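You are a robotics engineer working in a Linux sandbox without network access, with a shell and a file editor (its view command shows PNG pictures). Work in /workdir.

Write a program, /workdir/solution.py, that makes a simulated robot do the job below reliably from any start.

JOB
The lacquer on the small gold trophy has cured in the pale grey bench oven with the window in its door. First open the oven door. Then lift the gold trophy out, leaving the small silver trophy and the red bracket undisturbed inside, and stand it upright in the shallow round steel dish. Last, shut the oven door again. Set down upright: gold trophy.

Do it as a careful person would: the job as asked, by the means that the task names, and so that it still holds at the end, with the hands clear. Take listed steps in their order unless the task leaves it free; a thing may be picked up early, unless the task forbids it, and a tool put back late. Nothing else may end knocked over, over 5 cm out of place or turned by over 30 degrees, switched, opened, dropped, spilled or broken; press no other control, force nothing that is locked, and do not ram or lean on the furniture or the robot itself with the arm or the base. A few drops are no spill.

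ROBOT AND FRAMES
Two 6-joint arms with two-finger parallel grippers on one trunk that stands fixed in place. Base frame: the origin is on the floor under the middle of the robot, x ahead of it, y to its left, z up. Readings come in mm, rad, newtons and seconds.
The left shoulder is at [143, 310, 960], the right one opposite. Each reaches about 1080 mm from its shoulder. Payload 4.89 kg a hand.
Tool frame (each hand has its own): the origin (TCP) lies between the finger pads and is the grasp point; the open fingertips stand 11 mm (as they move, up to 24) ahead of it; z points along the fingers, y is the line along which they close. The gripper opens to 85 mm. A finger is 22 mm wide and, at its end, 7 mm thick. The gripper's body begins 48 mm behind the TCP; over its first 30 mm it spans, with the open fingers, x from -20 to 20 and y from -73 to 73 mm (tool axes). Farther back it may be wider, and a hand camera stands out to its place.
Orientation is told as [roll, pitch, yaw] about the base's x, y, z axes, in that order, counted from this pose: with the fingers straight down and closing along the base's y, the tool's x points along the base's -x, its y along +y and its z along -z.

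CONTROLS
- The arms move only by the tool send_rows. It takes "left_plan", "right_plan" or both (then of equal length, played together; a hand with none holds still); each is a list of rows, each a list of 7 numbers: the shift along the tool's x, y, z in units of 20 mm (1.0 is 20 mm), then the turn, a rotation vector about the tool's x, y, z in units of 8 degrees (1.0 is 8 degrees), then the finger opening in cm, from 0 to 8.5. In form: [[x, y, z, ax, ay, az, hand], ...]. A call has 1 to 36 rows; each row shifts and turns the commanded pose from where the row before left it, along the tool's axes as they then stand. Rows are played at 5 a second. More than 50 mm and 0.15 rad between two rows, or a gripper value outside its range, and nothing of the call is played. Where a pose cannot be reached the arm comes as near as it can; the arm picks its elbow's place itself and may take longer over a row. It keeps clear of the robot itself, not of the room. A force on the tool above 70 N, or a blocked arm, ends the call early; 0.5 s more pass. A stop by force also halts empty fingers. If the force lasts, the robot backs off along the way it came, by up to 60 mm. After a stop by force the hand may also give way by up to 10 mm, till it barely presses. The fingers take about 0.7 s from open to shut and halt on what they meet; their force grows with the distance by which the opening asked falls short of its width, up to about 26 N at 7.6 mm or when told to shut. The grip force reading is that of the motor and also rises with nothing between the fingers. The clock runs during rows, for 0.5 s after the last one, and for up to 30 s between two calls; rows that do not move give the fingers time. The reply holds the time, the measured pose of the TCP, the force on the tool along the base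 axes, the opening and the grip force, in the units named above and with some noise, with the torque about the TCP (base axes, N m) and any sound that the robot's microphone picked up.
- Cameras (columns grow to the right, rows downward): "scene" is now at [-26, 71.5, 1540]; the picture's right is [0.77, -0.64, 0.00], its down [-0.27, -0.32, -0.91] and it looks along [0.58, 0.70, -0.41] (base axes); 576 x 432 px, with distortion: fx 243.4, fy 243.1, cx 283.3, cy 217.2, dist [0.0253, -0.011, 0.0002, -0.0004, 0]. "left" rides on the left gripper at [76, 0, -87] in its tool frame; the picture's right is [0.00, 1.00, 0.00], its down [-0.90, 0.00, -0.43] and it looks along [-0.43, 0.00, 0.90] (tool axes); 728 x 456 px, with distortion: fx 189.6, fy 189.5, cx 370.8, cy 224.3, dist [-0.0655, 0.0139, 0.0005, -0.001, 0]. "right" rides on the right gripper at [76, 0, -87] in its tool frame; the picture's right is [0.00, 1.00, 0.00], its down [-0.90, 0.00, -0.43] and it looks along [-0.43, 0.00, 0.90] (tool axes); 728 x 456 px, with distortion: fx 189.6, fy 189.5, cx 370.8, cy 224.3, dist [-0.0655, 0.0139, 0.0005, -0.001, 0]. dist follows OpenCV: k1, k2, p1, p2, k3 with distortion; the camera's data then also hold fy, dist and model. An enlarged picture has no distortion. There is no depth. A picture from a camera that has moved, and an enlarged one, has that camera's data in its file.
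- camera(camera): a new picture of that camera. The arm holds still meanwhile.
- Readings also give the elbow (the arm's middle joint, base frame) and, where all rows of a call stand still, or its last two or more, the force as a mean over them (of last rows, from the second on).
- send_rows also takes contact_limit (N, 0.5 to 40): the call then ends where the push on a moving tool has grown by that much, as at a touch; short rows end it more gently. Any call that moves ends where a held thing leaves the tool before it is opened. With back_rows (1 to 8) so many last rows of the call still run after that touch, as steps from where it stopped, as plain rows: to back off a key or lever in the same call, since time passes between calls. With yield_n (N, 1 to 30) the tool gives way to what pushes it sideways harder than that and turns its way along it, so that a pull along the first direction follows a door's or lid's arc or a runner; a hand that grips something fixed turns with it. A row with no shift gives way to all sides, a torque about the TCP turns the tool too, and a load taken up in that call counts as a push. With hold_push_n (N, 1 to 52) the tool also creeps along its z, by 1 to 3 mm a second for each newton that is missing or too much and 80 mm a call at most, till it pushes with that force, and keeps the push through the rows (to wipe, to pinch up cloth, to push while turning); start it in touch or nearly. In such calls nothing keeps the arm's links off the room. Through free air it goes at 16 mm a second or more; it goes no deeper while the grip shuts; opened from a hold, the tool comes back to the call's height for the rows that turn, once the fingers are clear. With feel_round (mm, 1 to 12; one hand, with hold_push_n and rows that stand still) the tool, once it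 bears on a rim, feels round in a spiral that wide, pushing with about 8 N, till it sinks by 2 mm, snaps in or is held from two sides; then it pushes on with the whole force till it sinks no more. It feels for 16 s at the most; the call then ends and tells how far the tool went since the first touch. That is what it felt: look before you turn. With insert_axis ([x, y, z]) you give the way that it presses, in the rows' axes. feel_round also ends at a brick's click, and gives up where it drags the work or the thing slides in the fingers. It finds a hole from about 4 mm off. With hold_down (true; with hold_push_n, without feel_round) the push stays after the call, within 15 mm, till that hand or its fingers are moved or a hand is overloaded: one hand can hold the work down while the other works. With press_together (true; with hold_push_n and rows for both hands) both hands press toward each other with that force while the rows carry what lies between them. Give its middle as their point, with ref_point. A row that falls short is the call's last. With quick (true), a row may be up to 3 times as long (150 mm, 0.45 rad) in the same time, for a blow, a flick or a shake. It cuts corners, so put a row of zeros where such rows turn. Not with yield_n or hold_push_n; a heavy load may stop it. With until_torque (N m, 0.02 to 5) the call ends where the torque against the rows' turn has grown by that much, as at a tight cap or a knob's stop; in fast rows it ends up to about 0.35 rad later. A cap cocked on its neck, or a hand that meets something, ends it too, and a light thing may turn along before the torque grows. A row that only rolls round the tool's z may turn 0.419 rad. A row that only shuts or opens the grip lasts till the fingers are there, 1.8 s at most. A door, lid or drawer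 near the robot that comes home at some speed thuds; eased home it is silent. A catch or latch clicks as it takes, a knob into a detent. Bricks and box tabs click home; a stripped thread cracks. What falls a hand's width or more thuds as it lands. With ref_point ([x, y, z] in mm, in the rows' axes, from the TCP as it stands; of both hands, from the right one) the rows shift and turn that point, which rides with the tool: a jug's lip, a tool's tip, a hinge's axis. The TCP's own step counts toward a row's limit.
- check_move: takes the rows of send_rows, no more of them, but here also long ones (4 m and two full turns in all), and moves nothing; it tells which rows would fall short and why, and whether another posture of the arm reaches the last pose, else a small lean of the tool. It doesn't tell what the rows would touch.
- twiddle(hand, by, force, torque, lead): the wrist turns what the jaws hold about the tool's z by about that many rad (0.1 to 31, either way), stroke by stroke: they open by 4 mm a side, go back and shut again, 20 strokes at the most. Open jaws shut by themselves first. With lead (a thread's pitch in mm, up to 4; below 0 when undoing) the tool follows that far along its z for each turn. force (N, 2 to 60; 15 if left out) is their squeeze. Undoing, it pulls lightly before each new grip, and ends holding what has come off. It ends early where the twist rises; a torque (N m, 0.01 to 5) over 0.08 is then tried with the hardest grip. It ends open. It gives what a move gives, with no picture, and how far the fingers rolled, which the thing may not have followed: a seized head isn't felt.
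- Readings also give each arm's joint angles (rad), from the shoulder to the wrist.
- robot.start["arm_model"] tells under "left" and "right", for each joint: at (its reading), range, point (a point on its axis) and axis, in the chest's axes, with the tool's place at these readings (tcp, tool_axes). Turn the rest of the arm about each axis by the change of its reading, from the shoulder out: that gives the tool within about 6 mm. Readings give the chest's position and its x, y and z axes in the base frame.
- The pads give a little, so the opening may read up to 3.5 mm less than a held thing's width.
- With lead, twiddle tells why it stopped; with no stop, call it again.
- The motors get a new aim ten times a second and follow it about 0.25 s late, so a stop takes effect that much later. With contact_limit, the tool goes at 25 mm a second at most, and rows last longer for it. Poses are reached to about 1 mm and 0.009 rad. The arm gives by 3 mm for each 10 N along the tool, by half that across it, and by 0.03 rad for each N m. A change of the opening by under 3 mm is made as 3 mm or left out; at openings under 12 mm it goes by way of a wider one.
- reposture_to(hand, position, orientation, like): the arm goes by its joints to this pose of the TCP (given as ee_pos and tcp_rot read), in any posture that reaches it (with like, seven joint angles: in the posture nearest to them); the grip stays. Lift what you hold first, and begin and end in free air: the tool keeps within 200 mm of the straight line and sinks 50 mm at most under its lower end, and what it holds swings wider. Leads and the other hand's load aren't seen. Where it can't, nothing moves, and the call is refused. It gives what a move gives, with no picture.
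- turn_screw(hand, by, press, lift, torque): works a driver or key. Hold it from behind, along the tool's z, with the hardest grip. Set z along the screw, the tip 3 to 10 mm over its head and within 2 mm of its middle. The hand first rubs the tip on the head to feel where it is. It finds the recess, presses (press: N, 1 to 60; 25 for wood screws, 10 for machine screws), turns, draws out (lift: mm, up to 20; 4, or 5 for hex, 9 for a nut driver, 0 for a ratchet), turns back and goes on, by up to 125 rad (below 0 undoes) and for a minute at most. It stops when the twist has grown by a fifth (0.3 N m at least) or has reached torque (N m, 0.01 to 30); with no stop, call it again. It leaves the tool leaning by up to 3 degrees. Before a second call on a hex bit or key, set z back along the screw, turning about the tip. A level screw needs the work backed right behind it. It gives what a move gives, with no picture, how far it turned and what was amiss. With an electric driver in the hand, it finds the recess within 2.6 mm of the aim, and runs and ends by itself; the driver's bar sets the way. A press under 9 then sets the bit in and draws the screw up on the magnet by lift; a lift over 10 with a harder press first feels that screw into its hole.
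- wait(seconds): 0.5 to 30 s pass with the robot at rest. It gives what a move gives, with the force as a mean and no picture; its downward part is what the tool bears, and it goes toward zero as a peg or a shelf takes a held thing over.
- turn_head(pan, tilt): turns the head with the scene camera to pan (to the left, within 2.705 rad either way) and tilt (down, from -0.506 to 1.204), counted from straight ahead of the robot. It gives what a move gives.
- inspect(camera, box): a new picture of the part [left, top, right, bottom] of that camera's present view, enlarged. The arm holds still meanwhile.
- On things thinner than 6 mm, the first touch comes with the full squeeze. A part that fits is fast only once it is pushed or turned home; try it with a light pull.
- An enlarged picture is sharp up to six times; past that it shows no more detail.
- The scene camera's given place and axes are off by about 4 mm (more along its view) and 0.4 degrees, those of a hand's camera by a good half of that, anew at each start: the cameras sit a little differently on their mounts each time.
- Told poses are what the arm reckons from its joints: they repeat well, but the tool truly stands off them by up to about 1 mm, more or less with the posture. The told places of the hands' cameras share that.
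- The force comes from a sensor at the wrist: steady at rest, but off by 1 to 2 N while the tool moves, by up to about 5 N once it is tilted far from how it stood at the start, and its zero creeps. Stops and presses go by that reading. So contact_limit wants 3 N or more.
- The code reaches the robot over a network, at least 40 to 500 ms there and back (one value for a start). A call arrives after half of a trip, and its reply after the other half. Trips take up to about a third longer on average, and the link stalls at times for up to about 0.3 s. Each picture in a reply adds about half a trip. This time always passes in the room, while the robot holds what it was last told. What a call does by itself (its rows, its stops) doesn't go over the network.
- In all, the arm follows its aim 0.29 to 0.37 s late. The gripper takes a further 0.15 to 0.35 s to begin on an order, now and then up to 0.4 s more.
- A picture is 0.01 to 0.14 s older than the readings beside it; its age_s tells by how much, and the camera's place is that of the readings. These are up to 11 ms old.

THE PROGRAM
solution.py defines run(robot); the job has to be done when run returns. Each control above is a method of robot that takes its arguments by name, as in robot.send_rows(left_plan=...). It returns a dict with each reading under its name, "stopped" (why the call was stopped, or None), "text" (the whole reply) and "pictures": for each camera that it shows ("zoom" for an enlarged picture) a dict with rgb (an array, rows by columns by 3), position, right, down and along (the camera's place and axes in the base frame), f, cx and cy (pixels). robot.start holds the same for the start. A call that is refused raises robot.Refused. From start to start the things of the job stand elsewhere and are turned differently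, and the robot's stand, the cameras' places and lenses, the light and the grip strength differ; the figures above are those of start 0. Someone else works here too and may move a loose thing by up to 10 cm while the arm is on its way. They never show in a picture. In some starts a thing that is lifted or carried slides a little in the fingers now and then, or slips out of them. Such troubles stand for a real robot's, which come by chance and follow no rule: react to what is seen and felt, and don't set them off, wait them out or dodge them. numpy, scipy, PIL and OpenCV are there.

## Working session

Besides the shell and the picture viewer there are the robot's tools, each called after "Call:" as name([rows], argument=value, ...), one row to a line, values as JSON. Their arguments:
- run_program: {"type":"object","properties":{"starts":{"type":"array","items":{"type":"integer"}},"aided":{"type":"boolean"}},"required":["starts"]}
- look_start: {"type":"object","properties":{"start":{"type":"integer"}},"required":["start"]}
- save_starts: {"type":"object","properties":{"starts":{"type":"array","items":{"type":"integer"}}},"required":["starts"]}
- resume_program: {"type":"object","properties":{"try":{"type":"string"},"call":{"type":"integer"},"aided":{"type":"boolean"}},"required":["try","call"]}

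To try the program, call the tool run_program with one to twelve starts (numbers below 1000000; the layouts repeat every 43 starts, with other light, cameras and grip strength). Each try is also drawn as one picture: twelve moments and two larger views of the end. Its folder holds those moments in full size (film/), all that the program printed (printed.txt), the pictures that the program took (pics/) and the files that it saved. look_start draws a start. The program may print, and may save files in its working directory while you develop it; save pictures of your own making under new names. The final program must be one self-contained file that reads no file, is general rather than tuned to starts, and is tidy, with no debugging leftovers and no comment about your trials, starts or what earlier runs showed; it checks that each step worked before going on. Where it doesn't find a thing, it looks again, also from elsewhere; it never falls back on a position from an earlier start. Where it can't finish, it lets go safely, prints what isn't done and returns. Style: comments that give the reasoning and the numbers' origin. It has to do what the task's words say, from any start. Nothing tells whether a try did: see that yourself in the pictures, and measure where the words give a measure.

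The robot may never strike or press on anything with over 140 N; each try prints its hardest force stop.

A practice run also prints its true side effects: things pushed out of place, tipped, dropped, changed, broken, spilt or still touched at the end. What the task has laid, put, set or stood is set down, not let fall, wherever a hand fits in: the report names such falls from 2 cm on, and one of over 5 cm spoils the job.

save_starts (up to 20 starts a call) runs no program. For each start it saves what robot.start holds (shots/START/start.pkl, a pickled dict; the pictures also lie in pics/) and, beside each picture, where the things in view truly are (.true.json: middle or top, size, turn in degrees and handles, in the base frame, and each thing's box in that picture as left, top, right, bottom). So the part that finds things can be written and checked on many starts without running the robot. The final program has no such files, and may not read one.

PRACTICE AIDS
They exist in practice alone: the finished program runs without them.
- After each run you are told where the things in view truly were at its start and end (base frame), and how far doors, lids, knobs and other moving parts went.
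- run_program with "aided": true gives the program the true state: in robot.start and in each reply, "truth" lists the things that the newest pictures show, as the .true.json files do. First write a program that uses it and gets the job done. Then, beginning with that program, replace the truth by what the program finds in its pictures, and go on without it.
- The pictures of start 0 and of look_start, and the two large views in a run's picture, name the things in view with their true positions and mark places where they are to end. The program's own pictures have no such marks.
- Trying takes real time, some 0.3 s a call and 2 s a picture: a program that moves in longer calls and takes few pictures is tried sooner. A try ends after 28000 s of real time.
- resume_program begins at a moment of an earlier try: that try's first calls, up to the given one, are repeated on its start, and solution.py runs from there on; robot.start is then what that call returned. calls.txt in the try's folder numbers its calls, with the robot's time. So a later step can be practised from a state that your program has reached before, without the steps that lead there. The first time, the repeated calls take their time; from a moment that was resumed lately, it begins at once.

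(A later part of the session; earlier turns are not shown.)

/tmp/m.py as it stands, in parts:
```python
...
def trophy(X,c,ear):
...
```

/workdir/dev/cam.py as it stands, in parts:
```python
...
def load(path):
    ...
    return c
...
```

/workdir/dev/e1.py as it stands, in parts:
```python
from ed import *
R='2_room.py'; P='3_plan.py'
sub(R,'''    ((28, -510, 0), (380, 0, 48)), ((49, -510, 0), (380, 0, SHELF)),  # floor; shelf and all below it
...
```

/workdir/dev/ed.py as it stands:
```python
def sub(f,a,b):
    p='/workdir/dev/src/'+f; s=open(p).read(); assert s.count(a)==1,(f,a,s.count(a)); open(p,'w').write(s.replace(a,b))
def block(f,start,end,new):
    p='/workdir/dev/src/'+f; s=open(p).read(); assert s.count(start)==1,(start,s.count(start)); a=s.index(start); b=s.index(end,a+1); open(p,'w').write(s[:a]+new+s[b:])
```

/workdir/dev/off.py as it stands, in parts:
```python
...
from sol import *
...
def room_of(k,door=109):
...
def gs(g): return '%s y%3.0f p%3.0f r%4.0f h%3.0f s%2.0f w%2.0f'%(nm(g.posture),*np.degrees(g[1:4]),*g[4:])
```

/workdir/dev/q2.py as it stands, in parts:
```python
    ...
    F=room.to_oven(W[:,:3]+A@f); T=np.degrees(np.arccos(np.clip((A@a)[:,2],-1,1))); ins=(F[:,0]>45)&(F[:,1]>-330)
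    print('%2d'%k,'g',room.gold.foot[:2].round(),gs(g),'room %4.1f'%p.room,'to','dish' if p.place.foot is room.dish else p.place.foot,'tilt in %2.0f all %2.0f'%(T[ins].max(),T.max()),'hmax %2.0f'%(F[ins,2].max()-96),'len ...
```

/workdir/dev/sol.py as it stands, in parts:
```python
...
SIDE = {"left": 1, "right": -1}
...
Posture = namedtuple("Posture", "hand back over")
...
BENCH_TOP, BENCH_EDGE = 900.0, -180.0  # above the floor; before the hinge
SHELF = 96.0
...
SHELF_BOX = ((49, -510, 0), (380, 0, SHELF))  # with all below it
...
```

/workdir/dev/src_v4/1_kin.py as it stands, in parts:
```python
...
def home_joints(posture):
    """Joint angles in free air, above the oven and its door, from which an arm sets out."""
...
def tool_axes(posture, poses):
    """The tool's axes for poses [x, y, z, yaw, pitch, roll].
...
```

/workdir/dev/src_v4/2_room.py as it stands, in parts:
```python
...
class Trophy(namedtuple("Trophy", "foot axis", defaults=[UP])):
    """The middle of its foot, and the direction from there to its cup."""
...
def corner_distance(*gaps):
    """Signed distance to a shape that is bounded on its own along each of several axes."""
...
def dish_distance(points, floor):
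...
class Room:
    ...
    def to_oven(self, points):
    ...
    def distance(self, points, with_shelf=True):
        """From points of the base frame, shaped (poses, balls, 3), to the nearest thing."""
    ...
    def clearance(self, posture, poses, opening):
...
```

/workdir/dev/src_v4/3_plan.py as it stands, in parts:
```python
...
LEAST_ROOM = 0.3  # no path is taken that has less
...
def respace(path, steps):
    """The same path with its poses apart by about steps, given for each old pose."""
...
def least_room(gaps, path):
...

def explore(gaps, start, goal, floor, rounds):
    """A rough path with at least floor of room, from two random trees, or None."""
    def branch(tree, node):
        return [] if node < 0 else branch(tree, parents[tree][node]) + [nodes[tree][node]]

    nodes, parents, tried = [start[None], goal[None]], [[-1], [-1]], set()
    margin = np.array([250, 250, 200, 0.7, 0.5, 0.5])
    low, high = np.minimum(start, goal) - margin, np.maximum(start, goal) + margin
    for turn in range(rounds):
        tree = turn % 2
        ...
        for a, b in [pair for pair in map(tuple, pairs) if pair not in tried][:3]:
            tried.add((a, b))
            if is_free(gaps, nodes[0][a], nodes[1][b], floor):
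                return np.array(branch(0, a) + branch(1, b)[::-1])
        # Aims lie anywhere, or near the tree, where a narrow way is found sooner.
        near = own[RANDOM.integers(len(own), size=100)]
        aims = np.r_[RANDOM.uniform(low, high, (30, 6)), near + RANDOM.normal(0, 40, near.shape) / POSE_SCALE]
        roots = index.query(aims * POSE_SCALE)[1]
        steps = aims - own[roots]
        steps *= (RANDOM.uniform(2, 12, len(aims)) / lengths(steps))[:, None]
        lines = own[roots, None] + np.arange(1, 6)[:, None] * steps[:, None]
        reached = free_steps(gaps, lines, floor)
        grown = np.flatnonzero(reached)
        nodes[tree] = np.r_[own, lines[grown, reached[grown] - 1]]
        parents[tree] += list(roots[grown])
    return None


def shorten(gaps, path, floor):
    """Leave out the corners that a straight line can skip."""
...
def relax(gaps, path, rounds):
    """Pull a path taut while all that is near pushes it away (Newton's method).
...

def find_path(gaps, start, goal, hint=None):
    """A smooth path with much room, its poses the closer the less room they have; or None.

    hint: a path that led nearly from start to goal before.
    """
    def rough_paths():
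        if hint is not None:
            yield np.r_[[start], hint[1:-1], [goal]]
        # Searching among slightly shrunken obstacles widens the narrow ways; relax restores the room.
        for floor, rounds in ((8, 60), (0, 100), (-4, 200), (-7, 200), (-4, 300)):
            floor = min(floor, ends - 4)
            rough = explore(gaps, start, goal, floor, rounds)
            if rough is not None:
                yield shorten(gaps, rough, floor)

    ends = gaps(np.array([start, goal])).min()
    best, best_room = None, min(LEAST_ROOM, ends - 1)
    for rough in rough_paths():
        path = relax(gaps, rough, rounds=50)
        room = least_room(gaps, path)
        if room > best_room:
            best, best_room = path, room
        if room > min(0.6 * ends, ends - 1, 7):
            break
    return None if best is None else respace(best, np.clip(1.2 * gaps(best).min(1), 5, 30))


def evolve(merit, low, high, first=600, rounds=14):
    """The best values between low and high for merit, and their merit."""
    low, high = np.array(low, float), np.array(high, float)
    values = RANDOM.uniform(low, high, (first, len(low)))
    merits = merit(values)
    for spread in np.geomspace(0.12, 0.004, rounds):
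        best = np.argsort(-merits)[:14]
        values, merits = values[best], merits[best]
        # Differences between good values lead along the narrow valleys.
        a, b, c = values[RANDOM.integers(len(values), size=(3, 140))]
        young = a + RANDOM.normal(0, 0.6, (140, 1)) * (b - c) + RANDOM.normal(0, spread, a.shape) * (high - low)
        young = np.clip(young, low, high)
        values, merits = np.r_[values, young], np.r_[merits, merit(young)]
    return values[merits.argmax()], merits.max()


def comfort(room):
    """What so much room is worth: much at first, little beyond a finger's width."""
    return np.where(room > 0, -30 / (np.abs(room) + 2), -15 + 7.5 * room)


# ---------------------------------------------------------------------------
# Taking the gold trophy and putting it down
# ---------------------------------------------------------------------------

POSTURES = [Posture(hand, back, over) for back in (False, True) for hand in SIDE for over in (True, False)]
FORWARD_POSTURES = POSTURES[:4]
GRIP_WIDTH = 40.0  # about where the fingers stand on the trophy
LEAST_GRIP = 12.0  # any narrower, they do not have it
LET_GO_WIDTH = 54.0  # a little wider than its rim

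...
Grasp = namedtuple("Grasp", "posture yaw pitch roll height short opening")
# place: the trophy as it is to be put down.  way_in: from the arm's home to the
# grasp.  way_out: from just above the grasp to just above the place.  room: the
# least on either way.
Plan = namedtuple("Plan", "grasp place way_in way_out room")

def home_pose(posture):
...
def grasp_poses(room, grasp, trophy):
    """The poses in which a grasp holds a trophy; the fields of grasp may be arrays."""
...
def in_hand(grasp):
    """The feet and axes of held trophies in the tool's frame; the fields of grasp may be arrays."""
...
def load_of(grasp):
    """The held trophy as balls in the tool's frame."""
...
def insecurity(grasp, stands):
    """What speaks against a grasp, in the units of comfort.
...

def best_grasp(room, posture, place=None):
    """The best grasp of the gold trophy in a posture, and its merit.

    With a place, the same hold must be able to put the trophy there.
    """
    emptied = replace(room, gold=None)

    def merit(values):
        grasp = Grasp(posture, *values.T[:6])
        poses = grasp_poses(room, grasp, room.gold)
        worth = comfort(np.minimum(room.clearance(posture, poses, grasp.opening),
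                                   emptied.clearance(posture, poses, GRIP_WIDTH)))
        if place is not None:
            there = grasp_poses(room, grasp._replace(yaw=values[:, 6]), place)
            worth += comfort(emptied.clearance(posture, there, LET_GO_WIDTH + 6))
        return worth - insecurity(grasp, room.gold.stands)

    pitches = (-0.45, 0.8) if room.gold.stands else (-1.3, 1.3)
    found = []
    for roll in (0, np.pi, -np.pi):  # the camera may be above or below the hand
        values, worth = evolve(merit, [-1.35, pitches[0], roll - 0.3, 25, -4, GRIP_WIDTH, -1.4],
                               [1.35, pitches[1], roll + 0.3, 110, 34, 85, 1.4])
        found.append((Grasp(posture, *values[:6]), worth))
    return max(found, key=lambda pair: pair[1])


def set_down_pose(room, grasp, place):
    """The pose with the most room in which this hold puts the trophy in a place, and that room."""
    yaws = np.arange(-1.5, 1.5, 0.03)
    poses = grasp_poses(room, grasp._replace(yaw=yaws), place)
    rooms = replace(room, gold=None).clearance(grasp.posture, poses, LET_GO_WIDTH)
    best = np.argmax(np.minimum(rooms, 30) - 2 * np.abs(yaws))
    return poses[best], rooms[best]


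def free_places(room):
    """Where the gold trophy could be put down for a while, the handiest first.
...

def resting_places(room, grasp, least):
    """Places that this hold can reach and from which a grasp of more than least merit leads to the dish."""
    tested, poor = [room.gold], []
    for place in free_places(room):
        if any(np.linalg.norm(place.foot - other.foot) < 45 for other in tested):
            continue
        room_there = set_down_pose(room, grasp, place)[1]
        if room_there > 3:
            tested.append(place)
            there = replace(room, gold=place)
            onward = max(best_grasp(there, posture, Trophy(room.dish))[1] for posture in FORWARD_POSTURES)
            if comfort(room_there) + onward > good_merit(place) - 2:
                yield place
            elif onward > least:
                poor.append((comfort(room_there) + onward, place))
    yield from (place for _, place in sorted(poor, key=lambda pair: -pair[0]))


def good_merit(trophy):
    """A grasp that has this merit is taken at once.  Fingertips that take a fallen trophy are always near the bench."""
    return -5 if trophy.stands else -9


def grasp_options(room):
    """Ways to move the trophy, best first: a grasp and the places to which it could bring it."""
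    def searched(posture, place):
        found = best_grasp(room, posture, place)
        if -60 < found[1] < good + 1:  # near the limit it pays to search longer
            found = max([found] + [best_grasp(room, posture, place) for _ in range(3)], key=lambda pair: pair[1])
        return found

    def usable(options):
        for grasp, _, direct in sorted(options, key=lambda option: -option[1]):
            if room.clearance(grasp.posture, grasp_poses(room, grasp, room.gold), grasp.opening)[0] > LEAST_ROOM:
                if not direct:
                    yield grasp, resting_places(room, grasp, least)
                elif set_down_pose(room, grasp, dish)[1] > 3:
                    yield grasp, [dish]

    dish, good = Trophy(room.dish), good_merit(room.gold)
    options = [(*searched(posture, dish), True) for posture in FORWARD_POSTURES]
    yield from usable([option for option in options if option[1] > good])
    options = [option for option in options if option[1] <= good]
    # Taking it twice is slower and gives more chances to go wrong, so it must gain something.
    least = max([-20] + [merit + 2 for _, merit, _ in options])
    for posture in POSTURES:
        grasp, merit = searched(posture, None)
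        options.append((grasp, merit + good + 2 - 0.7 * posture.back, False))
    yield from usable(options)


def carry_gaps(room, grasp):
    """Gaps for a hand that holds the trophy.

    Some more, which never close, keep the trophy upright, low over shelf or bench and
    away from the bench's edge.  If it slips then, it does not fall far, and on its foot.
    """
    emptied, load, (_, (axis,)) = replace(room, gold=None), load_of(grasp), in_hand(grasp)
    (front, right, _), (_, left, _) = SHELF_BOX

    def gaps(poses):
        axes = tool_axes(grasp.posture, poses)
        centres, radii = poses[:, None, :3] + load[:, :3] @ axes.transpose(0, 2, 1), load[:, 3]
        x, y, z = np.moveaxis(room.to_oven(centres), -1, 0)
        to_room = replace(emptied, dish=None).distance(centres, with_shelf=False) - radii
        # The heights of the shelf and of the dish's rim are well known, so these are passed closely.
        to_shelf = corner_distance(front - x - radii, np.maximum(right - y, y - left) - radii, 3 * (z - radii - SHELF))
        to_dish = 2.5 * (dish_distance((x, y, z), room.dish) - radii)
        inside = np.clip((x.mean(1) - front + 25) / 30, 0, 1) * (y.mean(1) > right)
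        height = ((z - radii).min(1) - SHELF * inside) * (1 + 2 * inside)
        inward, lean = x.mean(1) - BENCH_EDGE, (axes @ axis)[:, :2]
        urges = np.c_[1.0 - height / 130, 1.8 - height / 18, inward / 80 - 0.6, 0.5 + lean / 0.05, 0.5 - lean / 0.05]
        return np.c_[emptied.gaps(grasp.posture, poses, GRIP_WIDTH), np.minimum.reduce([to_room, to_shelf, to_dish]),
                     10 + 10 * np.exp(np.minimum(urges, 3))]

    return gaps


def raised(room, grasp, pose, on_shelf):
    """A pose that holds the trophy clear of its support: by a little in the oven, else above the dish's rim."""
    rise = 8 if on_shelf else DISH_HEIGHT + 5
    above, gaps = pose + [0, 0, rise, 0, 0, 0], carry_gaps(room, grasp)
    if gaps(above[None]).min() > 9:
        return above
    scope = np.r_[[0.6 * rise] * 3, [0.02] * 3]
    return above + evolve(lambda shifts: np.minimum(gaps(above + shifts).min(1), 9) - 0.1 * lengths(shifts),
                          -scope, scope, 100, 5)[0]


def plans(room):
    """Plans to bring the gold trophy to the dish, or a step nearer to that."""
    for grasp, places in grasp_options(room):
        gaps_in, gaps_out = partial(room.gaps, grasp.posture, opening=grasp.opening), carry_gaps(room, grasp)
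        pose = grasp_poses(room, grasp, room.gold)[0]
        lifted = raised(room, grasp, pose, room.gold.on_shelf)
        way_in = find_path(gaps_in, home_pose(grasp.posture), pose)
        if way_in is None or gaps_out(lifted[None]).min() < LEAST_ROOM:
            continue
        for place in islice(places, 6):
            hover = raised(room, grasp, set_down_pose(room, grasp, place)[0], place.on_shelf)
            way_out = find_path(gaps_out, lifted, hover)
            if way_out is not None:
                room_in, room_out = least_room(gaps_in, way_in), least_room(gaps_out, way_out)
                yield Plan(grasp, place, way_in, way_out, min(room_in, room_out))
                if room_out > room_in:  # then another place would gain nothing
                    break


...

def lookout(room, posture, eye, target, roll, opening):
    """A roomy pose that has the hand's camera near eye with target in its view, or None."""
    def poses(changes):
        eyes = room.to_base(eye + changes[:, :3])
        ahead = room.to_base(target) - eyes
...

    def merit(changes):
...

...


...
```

```bash
cd /workdir/dev; cat > e4.py <<'EOF'
from ed import *
sub('3_plan.py','''def explore(gaps, start, goal, floor, rounds):
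    """A rough path with at least floor of room, from two random trees, or None."""''','''def explore(gaps, start, goal, floor, rounds, freedom=1):
    """A rough path with at least floor of room, from two random trees, or None.

    freedom: 1 or 0 for each part of a pose, as the trees may change it or not.
    """''')
sub('3_plan.py','''        steps = aims - own[roots]
''','''        steps = (aims - own[roots]) * freedom
''')
block('3_plan.py','def find_path(','def evolve(','''def find_path(gaps, start, goal, hint=None, level=False):
    """A smooth path with much room, its poses the closer the less room they have; or None.

    hint: a path that led nearly from start to goal before.  level: first seek
    ways round things, on which the hand neither tilts nor rises.
    """
    def rough_paths():
        if hint is not None:
            yield np.r_[[start], hint[1:-1], [goal]]
        # Searching among slightly shrunken obstacles widens the narrow ways; relax restores the room.
        searches = [(floor, 60, (1, 1, 0, 1, 0, 0)) for floor in (4, 0, -4) if level]
        for floor, *effort in searches + [(8, 60), (0, 100), (-4, 200), (-7, 200), (-4, 300)]:
            floor = min(floor, ends - 4)
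            rough = explore(gaps, start, goal, floor, *effort)
            if rough is not None:
                yield shorten(gaps, rough, floor)

    ends = gaps(np.array([start, goal])).min()
    best, best_room = None, min(LEAST_ROOM, ends - 1)
    for rough in rough_paths():
        path = relax(gaps, rough, rounds=50)
        room = least_room(gaps, path)
        if room > best_room:
            best, best_room = path, room
        if room > min(0.6 * ends, ends - 1, 7):
            break
    return None if best is None else respace(best, np.clip(1.2 * gaps(best).min(1), 5, 30))


''')
block('3_plan.py','def carry_gaps(','def raised(','''def carry_gaps(room, grasp):
    """Gaps for a hand that holds the trophy.

    Some more, which never close, keep the trophy upright, low over shelf or bench and
    away from the bench's edge.  If it slips then, it does not fall far, and on its foot.
    A fall matters most in the oven, so there a tilt or a height is as bad as a 3 mm gap.
    """
    emptied, load, (_, (axis,)) = replace(room, gold=None), load_of(grasp), in_hand(grasp)
    (front, right, _), (_, left, _) = SHELF_BOX

    def ample(gap):  # the heights of shelf and dish are well known, so all beyond 3 mm counts threefold
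        return np.maximum(gap, 3 * gap - 6)

    def gaps(poses):
        axes = tool_axes(grasp.posture, poses)
        centres, radii = poses[:, None, :3] + load[:, :3] @ axes.transpose(0, 2, 1), load[:, 3]
        x, y, z = np.moveaxis(room.to_oven(centres), -1, 0)
        to_room = replace(emptied, dish=None).distance(centres, with_shelf=False) - radii
        to_shelf = corner_distance(front - x - radii, np.maximum(right - y, y - left) - radii, ample(z - radii - SHELF))
        to_dish = ample(dish_distance((x, y, z), room.dish) - radii)
        inside = np.clip((x.mean(1) - front + 25) / 30, 0, 1) * (y.mean(1) > right)
        height = ((z - radii).min(1) - SHELF * inside) * (1 + inside)
        inward, lean = x.mean(1) - BENCH_EDGE, (axes @ axis)[:, :2]
        urges = np.c_[1.0 - height / 130, 1.8 - height / 18, inward / 80 - 0.6, 0.9 + np.c_[lean, -lean] / 0.07]
        least = 10 - 7 * inside[:, None] * room.gold.stands
        return np.c_[emptied.gaps(grasp.posture, poses, GRIP_WIDTH), np.minimum.reduce([to_room, to_shelf, to_dish]),
                     least + 10 * np.exp(np.minimum(urges, 3))]

    return gaps


''')
sub('3_plan.py','''# grasp.  way_out: from just above the grasp to just above the place.  room: the
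# least on either way.
Plan = namedtuple("Plan", "grasp place way_in way_out room")''','''# grasp.  way_out: from just above the grasp to just above the place.  room: the
# least on either way.  merit: the grasp's, less what the ways are narrower than it.
Plan = namedtuple("Plan", "grasp place way_in way_out room merit")''')
block('3_plan.py','def best_grasp(','def set_down_pose(','''def best_grasp(room, posture, flipped, place=None):
    """The best grasp of the gold trophy in a posture, and its merit.

    flipped: the camera is on the side away from the wrist.  With a place, the
    same hold must be able to put the trophy there.
    """
    emptied = replace(room, gold=None)

    def merit(values):
        grasp = Grasp(posture, *values.T[:6])
        poses = grasp_poses(room, grasp, room.gold)
        worth = comfort(np.minimum(room.clearance(posture, poses, grasp.opening),
                                   emptied.clearance(posture, poses, GRIP_WIDTH)))
        if place is not None:
            there = grasp_poses(room, grasp._replace(yaw=values[:, 6]), place)
            worth += comfort(emptied.clearance(posture, there, LET_GO_WIDTH + 6))
        return worth - insecurity(grasp, room.gold.stands)

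    pitches = (-0.45, 0.8) if room.gold.stands else (-1.3, 1.3)
    found = [evolve(merit, [-1.35, pitches[0], roll - 0.3, 25, -4, GRIP_WIDTH, -1.4],
                    [1.35, pitches[1], roll + 0.3, 110, 34, 85, 1.4]) for roll in ((np.pi, -np.pi) if flipped else (0,))]
    values, worth = max(found, key=lambda pair: pair[1])
    return Grasp(posture, *values[:6]), worth


''')
sub('3_plan.py','''            onward = max(best_grasp(there, posture, Trophy(room.dish))[1] for posture in FORWARD_POSTURES)
''','''            onward = max(best_grasp(there, *way, Trophy(room.dish))[1] for way in FORWARD_WAYS)
''')
sub('3_plan.py','''FORWARD_POSTURES = POSTURES[:4]
''','''FORWARD_POSTURES = POSTURES[:4]
WAYS = [(posture, flipped) for posture in POSTURES for flipped in (False, True)]  # to come at a thing
FORWARD_WAYS = WAYS[:8]
''')
block('3_plan.py','def grasp_options(','def carry_gaps(','''def grasp_options(room):
    """Ways to move the trophy, best first: a grasp, its merit, and the places to which it could bring it."""
    def searched(way, place):
        found = best_grasp(room, *way, place)
        if -60 < found[1] < good + 1:  # near the limit it pays to search longer
            found = max([found] + [best_grasp(room, *way, place) for _ in range(3)], key=lambda pair: pair[1])
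        return found

    def usable(options):
        for grasp, merit, direct in sorted(options, key=lambda option: -option[1]):
            if grasp_room(room, grasp) > LEAST_ROOM:
                if not direct:
                    yield grasp, merit, resting_places(room, grasp, least)
                elif set_down_pose(room, grasp, dish)[1] > 3:
                    yield grasp, merit, [dish]

    dish, good = Trophy(room.dish), good_merit(room.gold)
    options = [(*searched(way, dish), True) for way in FORWARD_WAYS]
    yield from usable([option for option in options if option[1] > good])
    options = [option for option in options if option[1] <= good]
    # Taking it twice is slower and gives more chances to go wrong, so it must gain something.
    least = max([-20] + [merit + 2 for _, merit, _ in options])
    for way in WAYS:
        grasp, merit = searched(way, None)
        options.append((grasp, merit + good + 2 - 0.7 * grasp.posture.back, False))
    yield from usable(options)


''')
sub('3_plan.py','''def set_down_pose(''','''def grasp_room(room, grasp):
    return room.clearance(grasp.posture, grasp_poses(room, grasp, room.gold), grasp.opening)[0]


def set_down_pose(''')
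block('3_plan.py','def plans(','def lookout(','''def plans(room, grasp, merit, places):
    """Plans to bring the gold trophy with this grasp to one of these places."""
    gaps_in, gaps_out = partial(room.gaps, grasp.posture, opening=grasp.opening), carry_gaps(room, grasp)
    pose = grasp_poses(room, grasp, room.gold)[0]
    lifted = raised(room, grasp, pose, room.gold.on_shelf)
    way_in = find_path(gaps_in, home_pose(grasp.posture), pose)
    if way_in is None or gaps_out(lifted[None]).min() < LEAST_ROOM:
        return
    for place in islice(places, 6):
        hover = raised(room, grasp, set_down_pose(room, grasp, place)[0], place.on_shelf)
        way_out = find_path(gaps_out, lifted, hover, level=room.gold.stands and room.gold.on_shelf)
        if way_out is not None:
            room_in, room_out = least_room(gaps_in, way_in), least_room(gaps_out, way_out)
            least = min(room_in, room_out)
            loss = max(comfort(min(grasp_room(room, grasp), 9)) - comfort(least), 0)
            yield Plan(grasp, place, way_in, way_out, least, merit - loss)
            if room_out > min(room_in, 6):  # then another place would gain nothing
                return


def plan_fetch(room):
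    """The best plan to bring the gold trophy to the dish, or a step nearer to that; None if there is none."""
    best = None
    for _ in range(2):  # the search is a random one, so it may do better a second time
        for grasp, merit, places in grasp_options(room):
            if best and merit < best.merit + 0.5:
                break
            for plan in plans(room, grasp, merit, places):
                best = plan if best is None or plan.merit > best.merit else best
            if best and best.merit > good_merit(room.gold) - 1:
                return best
        if best and best.room > 2.5:  # more than the pictures are off
            break
    return best


''')
EOF
python3 e4.py && python3 build.py && ulimit -v 1400000 && { (timeout 550 python3 q2.py 13 14 24 25 4 10 > /tmp/q2a.txt 2>&1 &); timeout 550 python3 q2.py 30 40 42 29 28 19 > /tmp/q2b.txt 2>&1; cat /tmp/q2a.txt /tmp/q2b.txt; }
```

```text
13 g [ 167. -237.] L u y -8 p 21 r   3 h 97 s 5 w70 room  6.3 to dish tilt in  6 all  6 hmax 16 len 141 12s
14 g [ 204. -138.] R u y -1 p 18 r  -1 h 88 s12 w82 room  6.3 to dish tilt in  4 all  4 hmax 15 len 220 14s
24 g [ 229. -216.] RBu y -9 p 20 r  -0 h 69 s 8 w65 room  9.7 to [  60. -210.   96.] tilt in  5 all  5 hmax 15 len 211 24s
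25 g [ 207. -244.] L u y  4 p 17 r  -0 h104 s18 w72 room  3.3 to dish tilt in 19 all 19 hmax 43 len 337 20s
30 g [ 211. -232.] L u y 14 p 16 r   4 h100 s 8 w58 room  5.6 to dish tilt in  7 all  7 hmax 22 len 177 18s
40 g [ 139. -117.] L u y 26 p 23 r  -1 h101 s 6 w65 room  4.1 to dish tilt in 11 all 11 hmax 19 len 409 20s
42 g [ 215. -158.] L u y 23 p 15 r   3 h 99 s10 w70 room  6.3 to dish tilt in  5 all  5 hmax 15 len 222 23s
29 g [188. -96.] RBu y 40 p 14 r  -1 h 88 s 1 w81 room 10.6 to [  60. -270.   96.] tilt in  5 all  5 hmax 15 len 273 38s
28 g [ 229. -124.] R u y -9 p 14 r  -1 h107 s 8 w53 room  3.6 to dish tilt in  8 all  8 hmax 18 len 336 17s
19 g [ 224. -252.] RBo y  3 p  1 r-174 h102 s 4 w54 room  4.6 to [  60. -230.   96.] tilt in  4 all  4 hmax 20 len 191 28s
```

```bash
cd /workdir/dev; sleep 100; cat /tmp/q2a.txt; pgrep -f q2.py; ulimit -v 1400000; timeout 450 python3 q2.py 2 36 > /tmp/q2b.txt 2>&1; cat /tmp/q2a.txt /tmp/q2b.txt
```

```text
13 g [ 167. -237.] L u y -8 p 21 r   3 h 97 s 5 w70 room  6.3 to dish tilt in  6 all  6 hmax 16 len 141 12s
14 g [ 204. -138.] R u y -1 p 18 r  -1 h 88 s12 w82 room  6.3 to dish tilt in  4 all  4 hmax 15 len 220 14s
24 g [ 229. -216.] RBu y -9 p 20 r  -0 h 69 s 8 w65 room  9.7 to [  60. -210.   96.] tilt in  5 all  5 hmax 15 len 211 24s
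25 g [ 207. -244.] L u y  4 p 17 r  -0 h104 s18 w72 room  3.3 to dish tilt in 19 all 19 hmax 43 len 337 20s
 4 g [180. -93.] RBu y 47 p 13 r   3 h102 s 5 w57 room  4.0 to [ -70. -290.    0.] tilt in 14 all 14 hmax 19 len 608 117s
10 g [ 230. -295.] RBu y-45 p 10 r  -1 h109 s10 w59 room  1.5 to [  60. -210.   96.] tilt in 38 all 38 hmax 17 len 362 47s
13 g [ 167. -237.] L u y -8 p 21 r   3 h 97 s 5 w70 room  6.3 to dish tilt in  6 all  6 hmax 16 len 141 12s
14 g [ 204. -138.] R u y -1 p 18 r  -1 h 88 s12 w82 room  6.3 to dish tilt in  4 all  4 hmax 15 len 220 14s
24 g [ 229. -216.] RBu y -9 p 20 r  -0 h 69 s 8 w65 room  9.7 to [  60. -210.   96.] tilt in  5 all  5 hmax 15 len 211 24s
25 g [ 207. -244.] L u y  4 p 17 r  -0 h104 s18 w72 room  3.3 to dish tilt in 19 all 19 hmax 43 len 337 20s
 4 g [180. -93.] RBu y 47 p 13 r   3 h102 s 5 w57 room  4.0 to [ -70. -290.    0.] tilt in 14 all 14 hmax 19 len 608 117s
10 g [ 230. -295.] RBu y-45 p 10 r  -1 h109 s10 w59 room  1.5 to [  60. -210.   96.] tilt in 38 all 38 hmax 17 len 362 47s
 2 g [237. -63.] RBu y 35 p 17 r-175 h 33 s33 w60 room  5.0 to [ -70. -290.    0.] tilt in  8 all  8 hmax 19 len 345 31s
36 g [ 247. -303.] RBu y-24 p 13 r  -3 h103 s32 w40 room  1.5 to [  60. -270.   96.] tilt in  7 all  7 hmax 19 len 315 21s
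```

```bash
cd /workdir/dev; cat > q4.py <<'EOF'
from off import *
k=int(sys.argv[1])
for s in sys.argv[2:]:
    room=room_of(k); room.parked={h:home_joints(Posture(h,False,False)) for h in SIDE}
    room.gold=Trophy(np.r_[list(map(float,s.split(','))),SHELF])
    t0=time.time(); p=plan_fetch(room)
    if p is None: print(s,'NO'); continue
    g=p.grasp; W=respace(p.way_out,5.)
    A=tool_axes(g.posture,W); (f,),(a,)=in_hand(g)
    F=room.to_oven(W[:,:3]+A@f); T=np.degrees(np.arccos(np.clip((A@a)[:,2],-1,1))); ins=(F[:,0]>45)&(F[:,1]>-330)
    print(s,gs(g),'room %4.1f merit %.1f'%(p.room,p.merit),'to','dish' if p.place.foot is room.dish else p.place.foot,'tilt %2.0f'%T[ins].max(),'hmax %2.0f'%(F[ins,2].max()-96),'%.0fs'%(time.time()-t0),flush=True)
EOF
ulimit -v 1400000; (timeout 500 python3 q4.py 10 200,-210 220,-210 > /tmp/q4a.txt 2>&1 &); timeout 500 python3 q4.py 10 180,-210 200,-230 220,-110; sleep 5; cat /tmp/q4a.txt
```

```text
180,-210 R u y-32 p 12 r  -2 h 98 s19 w52 room  3.6 merit -8.4 to dish tilt 11 hmax 24 29s
200,-230 L u y 15 p 16 r  -2 h107 s11 w67 room  3.0 merit -9.8 to dish tilt 15 hmax 24 26s
220,-110 R u y  2 p 17 r   3 h 87 s 7 w71 room  6.3 merit -3.9 to dish tilt  8 hmax 17 8s
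200,-210 R u y-28 p 16 r -11 h101 s12 w78 room  4.7 merit -9.1 to dish tilt  7 hmax 15 23s
220,-210 R u y-20 p 15 r -10 h100 s14 w60 room  5.2 merit -7.8 to dish tilt  7 hmax 15 22s
```

```bash
cd /workdir/dev; cat > e5.py <<'EOF'
from ed import *
sub('3_plan.py','''# grasp.  way_out: from just above the grasp to just above the place.  room: the
# least on either way.  merit: the grasp's, less what the ways are narrower than it.
Plan = namedtuple("Plan", "grasp place way_in way_out room merit")''','''# grasp.  way_out: from just above the grasp to just above the place.
Plan = namedtuple("Plan", "grasp place way_in way_out merit")''')
sub('3_plan.py','''    return np.where(room > 0, -30 / (np.abs(room) + 2), -15 + 7.5 * room)
''','''    return np.where(room > 0, -30 / (np.abs(room) + 2), -15 + 7.5 * room)


def strain(gaps, path):
    """How much comfort the narrowest 90 mm of a path lack."""
    rooms = np.sort(gaps(respace(path, 3.0)).min(1))[:30]
    return np.maximum(comfort(9) - comfort(rooms), 0).mean()
''')
block('3_plan.py','def resting_places(','def good_merit(','''def resting_places(room, grasp, least):
    """Places that this hold can reach and from which a grasp of more than least merit leads to the dish.

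    Each comes with how far it falls short of a good one.
    """
    tested, poor = [room.gold], []
    for place in free_places(room):
        if any(np.linalg.norm(place.foot - other.foot) < 45 for other in tested):
            continue
        room_there = set_down_pose(room, grasp, place)[1]
        if room_there > 3:
            tested.append(place)
            onward = max(best_grasp(replace(room, gold=place), *way, Trophy(room.dish))[1] for way in FORWARD_WAYS)
            shortfall = good_merit(place) - 2 - comfort(room_there) - onward
            if shortfall < 0:
                yield place, 0
            elif onward > least:
                poor.append((place, shortfall))
    yield from sorted(poor, key=lambda pair: pair[1])


''')
sub('3_plan.py','''                    yield grasp, merit, [dish]
''','''                    yield grasp, merit, [(dish, 0)]
''')
sub('3_plan.py','''            if grasp_room(room, grasp) > LEAST_ROOM:
''','''            if room.clearance(grasp.posture, grasp_poses(room, grasp, room.gold), grasp.opening)[0] > LEAST_ROOM:
''')
block('3_plan.py','def grasp_room(','def set_down_pose(','')
block('3_plan.py','def plans(','def lookout(','''def plans(room, grasp, merit, places):
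    """Plans to bring the gold trophy with this grasp to one of these places."""
    gaps_in, gaps_out = partial(room.gaps, grasp.posture, opening=grasp.opening), carry_gaps(room, grasp)
    pose = grasp_poses(room, grasp, room.gold)[0]
    lifted = raised(room, grasp, pose, room.gold.on_shelf)
    way_in = find_path(gaps_in, home_pose(grasp.posture), pose)
    if way_in is None or gaps_out(lifted[None]).min() < LEAST_ROOM:
        return
    merit, depth = merit - strain(gaps_in, way_in) / 2, -np.inf  # an empty hand has less to lose
    for place, shortfall in islice((pair for pair in places if pair[0].foot[0] > depth), 6):
        hover = raised(room, grasp, set_down_pose(room, grasp, place)[0], place.on_shelf)
        way_out = find_path(gaps_out, lifted, hover, level=room.gold.stands and room.gold.on_shelf)
        if way_out is not None:
            lack = strain(gaps_out, way_out)
            yield Plan(grasp, place, way_in, way_out, merit - shortfall - lack)
            if lack < 1.5:
                return
        if room.gold.on_shelf:  # what was in the way may not be for a place farther in
            depth = place.foot[0] + 30


def plan_fetch(room):
    """The best plan to bring the gold trophy to the dish, or a step nearer to that; None if there is none."""
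    best, good = None, good_merit(room.gold)
    for _ in range(2):  # the search is a random one, so it may do better a second time
        for grasp, merit, places in grasp_options(room):
            if best and merit < best.merit + 0.5:
                break
            for plan in plans(room, grasp, merit, places):
                best = plan if best is None or plan.merit > best.merit else best
            if best and best.merit > good - 1:
                return best
        if best and best.merit > good - 7:
            break
    return best


''')
EOF
python3 e5.py && python3 build.py && sed -i "s/'room %4.1f'%p.room,/'merit %5.1f out %4.1f in %4.1f'%(p.merit,least_room(carry_gaps(room,g),p.way_out),least_room(partial(room.gaps,g.posture,opening=g.opening),p.way_in)),/" q2.py && ulimit -v 1400000 && { (nohup python3 q2.py 10 4 25 2 36 $(seq 0 2 42 | grep -vx '26\|10\|4\|2\|36') > /tmp/q2a.txt 2>&1 &); (nohup python3 q2.py 19 28 $(seq 1 2 41 | grep -vx '21\|25\|19') > /tmp/q2b.txt 2>&1 &) ; sleep 570; cat /tmp/q2a.txt /tmp/q2b.txt; }
```

```text
10 g [ 230. -295.] RBu y-41 p 11 r  -2 h109 s15 w75 merit -20.3 out  2.9 in  2.0 to [  60. -270.   96.] tilt in 35 all 35 hmax 17 len 423 75s
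 4 g [180. -93.] RBu y 47 p 13 r   1 h102 s 6 w68 merit -11.4 out  4.2 in  4.0 to [  60. -250.   96.] tilt in 13 all 13 hmax 24 len 590 90s
25 g [ 207. -244.] L u y  5 p 17 r  -0 h105 s17 w69 merit -10.3 out  4.8 in  4.0 to dish tilt in 11 all 11 hmax 20 len 329 23s
 2 g [237. -63.] RBu y 35 p 17 r-176 h 33 s33 w61 merit -24.5 out  6.2 in  5.2 to [ -70. -290.    0.] tilt in  8 all  8 hmax 20 len 350 44s
36 g [ 247. -303.] RBu y-24 p 13 r  -3 h103 s30 w40 merit -28.6 out  3.0 in  0.9 to [  60. -270.   96.] tilt in  8 all  8 hmax 19 len 382 23s
 0 g [ 141. -168.] L o y  2 p 29 r 180 h 90 s10 w70 merit  -5.8 out  4.5 in  5.5 to dish tilt in  7 all  7 hmax 14 len 421 8s
 6 g [184. -81.] L u y 35 p 14 r 178 h 55 s19 w62 merit  -9.2 out  9.0 in  6.3 to [  60. -130.   96.] tilt in  3 all  3 hmax 13 len 136 15s
 8 g [ 76. -53.] R u y 52 p 24 r  -1 h101 s22 w49 merit -12.1 out  4.0 in  3.2 to dish tilt in  3 all  3 hmax 18 len 134 41s
12 g [ 79. -64.] R o y 48 p -3 r   0 h 94 s14 w59 merit  -5.4 out  6.5 in  6.6 to dish tilt in  1 all  2 hmax 14 len 76 20s
14 g [ 204. -138.] R u y -1 p 20 r  -0 h 83 s12 w66 merit  -4.3 out  6.3 in 10.1 to dish tilt in  4 all  4 hmax 14 len 222 13s
16 g [ 68. -53.] R u y 63 p 13 r  -1 h 60 s19 w85 merit  -7.1 out  5.6 in  6.4 to dish tilt in  2 all  2 hmax 15 len 87 22s
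18 g [ 119. -302.] R u y-45 p 11 r-181 h 64 s18 w50 merit  -9.0 out  6.3 in  3.6 to dish tilt in  3 all  3 hmax 13 len 254 21s
20 g [ 254. -158.] RBu y 23 p 17 r-176 h 45 s21 w67 merit  -9.8 out 11.1 in 12.1 to [  60. -270.   96.] tilt in  2 all  2 hmax 13 len 259 19s
22 g [ 243. -156.] RBu y 18 p 13 r  -1 h 94 s 0 w80 merit  -5.4 out  8.0 in  8.8 to [  60. -270.   96.] tilt in  4 all  4 hmax 13 len 236 28s
24 g [ 229. -216.] RBu y -8 p 20 r   1 h 72 s 7 w64 merit  -6.1 out  9.0 in 10.5 to [  60. -210.   96.] tilt in  4 all  4 hmax 14 len 208 17s
28 g [ 229. -124.] R u y -9 p 15 r  -1 h106 s 8 w58 merit -10.5 out  4.0 in  2.8 to dish tilt in  8 all  8 hmax 19 len 266 15s
30 g [ 211. -232.] L u y 15 p 15 r   0 h101 s 9 w85 merit  -5.5 out  6.4 in  6.7 to dish tilt in  8 all  8 hmax 23 len 198 12s
32 g [ 86. -81.] R u y 20 p 28 r  -4 h103 s14 w58 merit  -6.9 out  6.2 in  5.3 to dish tilt in  2 all  2 hmax 17 len 39 26s
34 g [ 110. -167.] R u y 31 p 23 r  -0 h 88 s 3 w85 merit  -2.0 out  6.3 in 20.0 to dish tilt in  3 all  3 hmax 15 len 75 14s
38 g [ 226. -248.] RBo y-15 p -9 r  -0 h 94 s 6 w84 merit  -5.1 out  9.2 in 16.8 to [ 120. -130.   96.] tilt in  2 all  2 hmax 13 len 172 21s
19 g [ 224. -252.] RBo y  4 p  3 r-175 h 98 s 7 w52 merit -10.6 out  6.3 in  2.9 to [  60. -230.   96.] tilt in  4 all  4 hmax 21 len 196 26s
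28 g [ 229. -124.] R u y -9 p 15 r  -1 h106 s 8 w52 merit -10.2 out  3.7 in  3.0 to dish tilt in  9 all  9 hmax 19 len 330 16s
 1 g [  81. -230.] R u y-14 p 26 r  -0 h 93 s 3 w85 merit  -2.0 out  6.4 in 19.8 to dish tilt in  1 all  1 hmax 14 len 50 16s
 3 g [ 74. -86.] R u y 18 p 33 r  -4 h101 s13 w63 merit  -5.3 out  6.3 in  7.0 to dish tilt in  2 all  2 hmax 16 len 28 30s
 5 g [ 88. -93.] R u y 37 p 26 r   0 h 78 s 1 w78 merit  -2.7 out  6.3 in 17.4 to dish tilt in  1 all  1 hmax 14 len 51 18s
 7 g [  66. -210.] R u y 20 p 23 r   0 h 94 s 5 w85 merit  -2.2 out  6.4 in 18.9 to dish tilt in  1 all  1 hmax 14 len 26 13s
 9 g [ 136. -102.] L u y 32 p 23 r   1 h 89 s 8 w76 merit  -2.7 out  6.4 in 15.1 to dish tilt in  5 all  5 hmax 13 len 94 11s
11 g [ 107. -142.] R u y -1 p 26 r   0 h 83 s 4 w85 merit  -2.1 out  6.3 in 20.0 to dish tilt in  2 all  2 hmax 14 len 122 14s
13 g [ 167. -237.] L u y -8 p 21 r   3 h 98 s 7 w66 merit  -3.5 out  6.4 in 10.3 to dish tilt in  6 all  6 hmax 13 len 144 10s
15 g [253. -71.] RBo y 24 p-11 r  -1 h 91 s17 w54 merit -10.5 out  7.0 in  3.9 to [ 220. -110.   96.] tilt in  2 all  2 hmax 14 len 69 144s
17 g [ 139. -182.] L u y 13 p 27 r  -0 h 77 s 5 w85 merit  -2.1 out  6.4 in 20.9 to dish tilt in  3 all  3 hmax 15 len 92 16s
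23 g [ 221. -154.] R u y-12 p 26 r-180 h 48 s 7 w64 merit  -4.6 out  6.4 in 11.3 to dish tilt in  5 all  5 hmax 14 len 251 9s
27 g [ 68. -81.] R u y 52 p 26 r  -0 h 86 s 9 w80 merit  -2.4 out  6.4 in 17.0 to dish tilt in  2 all  2 hmax 15 len 43 7s
29 g [188. -96.] RBu y 40 p 13 r  -0 h 92 s 4 w85 merit  -5.1 out 10.5 in 10.8 to [  60. -270.   96.] tilt in  5 all  5 hmax 15 len 278 38s
31 g [ 80. -98.] R u y 33 p 29 r   0 h 81 s 5 w85 merit  -2.1 out  6.4 in 20.6 to dish tilt in  1 all  1 hmax 14 len 65 17s
33 g [ 198. -301.] RBu y-46 p 13 r  -1 h 98 s18 w53 merit -11.0 out  7.8 in  3.9 to [  60. -270.   96.] tilt in  3 all  3 hmax 13 len 180 22s
35 g [  85. -142.] R u y -6 p 26 r   0 h 93 s 4 w85 merit  -2.0 out  6.4 in 19.4 to dish tilt in  1 all  1 hmax 15 len 95 14s
37 g [  88. -154.] R u y 32 p 26 r   0 h 84 s 4 w85 merit  -2.1 out  6.4 in 20.3 to dish tilt in  1 all  1 hmax 15 len 67 17s
39 g [ 120. -155.] R u y  6 p 31 r  -1 h 75 s 5 w85 merit  -2.3 out  6.4 in 21.0 to dish tilt in  3 all  3 hmax 14 len 86 19s
41 g [ 106. -187.] R o y 21 p -0 r   0 h 77 s 6 w85 merit  -2.7 out  6.4 in 20.5 to dish tilt in  0 all  1 hmax 14 len 66 15s
```

```bash
cd /workdir/dev; cat > e6.py <<'EOF'
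from ed import *
sub('3_plan.py','''        inside = np.clip((x.mean(1) - front + 25) / 30, 0, 1) * (y.mean(1) > right)
        height = ((z - radii).min(1) - SHELF * inside) * (1 + inside)
''','''        over_shelf, inside = (np.clip((x.mean(1) - front - k) / 30, 0, 1) * (y.mean(1) > right) for k in (-25, 5))
        height = ((z - radii).min(1) - SHELF * over_shelf) * (1 + over_shelf)
''')
EOF
python3 e6.py; python3 build.py; cat > q5.py <<'EOF'
from off import *
import sol
k=int(sys.argv[1]); room=room_of(k); room.parked={h:home_joints(Posture(h,False,False)) for h in SIDE}
P=sol.plans
def plans(room,g,m,places):
    print('GRASP',gs(g),'%.1f'%m,flush=True)
    def pl():
        for p in places: print('  place',p[0].foot,'short %.1f'%p[1],flush=True); yield p
    for p in P(room,g,m,pl()):
        W=respace(p.way_out,5.); A=tool_axes(g.posture,W); (f,),(a,)=in_hand(g); T=np.degrees(np.arccos(np.clip((A@a)[:,2],-1,1)))
        print('    plan %.1f'%p.merit,'room %.1f strain %.1f tilt %.0f'%(least_room(carry_gaps(room,g),W),strain(carry_gaps(room,g),W),T.max()),flush=True); yield p
sol.plans=plans
plan_fetch(room)
EOF
ulimit -v 1400000; (timeout 400 python3 q5.py 4 > /tmp/q5.txt 2>&1 &); timeout 400 python3 q5.py 10; sleep 10; cat /tmp/q5.txt
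```

```text
GRASP RBu y-41 p 11 r  -2 h109 s15 w75 -16.6
  place [  60. -270.   96.] short 0.0
    plan -20.2 room 3.1 strain 3.1 tilt 30
  place [ -70. -290.    0.] short 0.0
  place [ -70. -380.    0.] short 0.0
  place [  60. -210.   96.] short 0.3
  place [220. -90.  96.] short 2.2
    plan -20.4 room 3.3 strain 1.1 tilt 8
GRASP RBu y-41 p 11 r  -2 h108 s17 w63 -16.7
  place [  60. -270.   96.] short 0.0
    plan -21.7 room 0.7 strain 4.4 tilt 7
  place [ -70. -290.    0.] short 0.0
  place [ -70. -380.    0.] short 0.0
  place [220. -90.  96.] short 3.1
    plan -21.2 room 4.3 strain 0.8 tilt 8
GRASP RBu y 47 p 13 r   2 h102 s 9 w80 -8.6
  place [  60. -250.   96.] short 0.0
    plan -12.5 room 3.1 strain 2.9 tilt 22
  place [ -70. -290.    0.] short 0.0
  place [ -70. -380.    0.] short 0.0
  place [ 100. -290.   96.] short 0.0
    plan -12.6 room 3.1 strain 3.0 tilt 24
  place [ 160. -270.   96.] short 0.0
    plan -12.8 room 3.0 strain 3.2 tilt 27
GRASP RBu y 50 p 26 r 179 h 26 s-1 w45 -9.7
```

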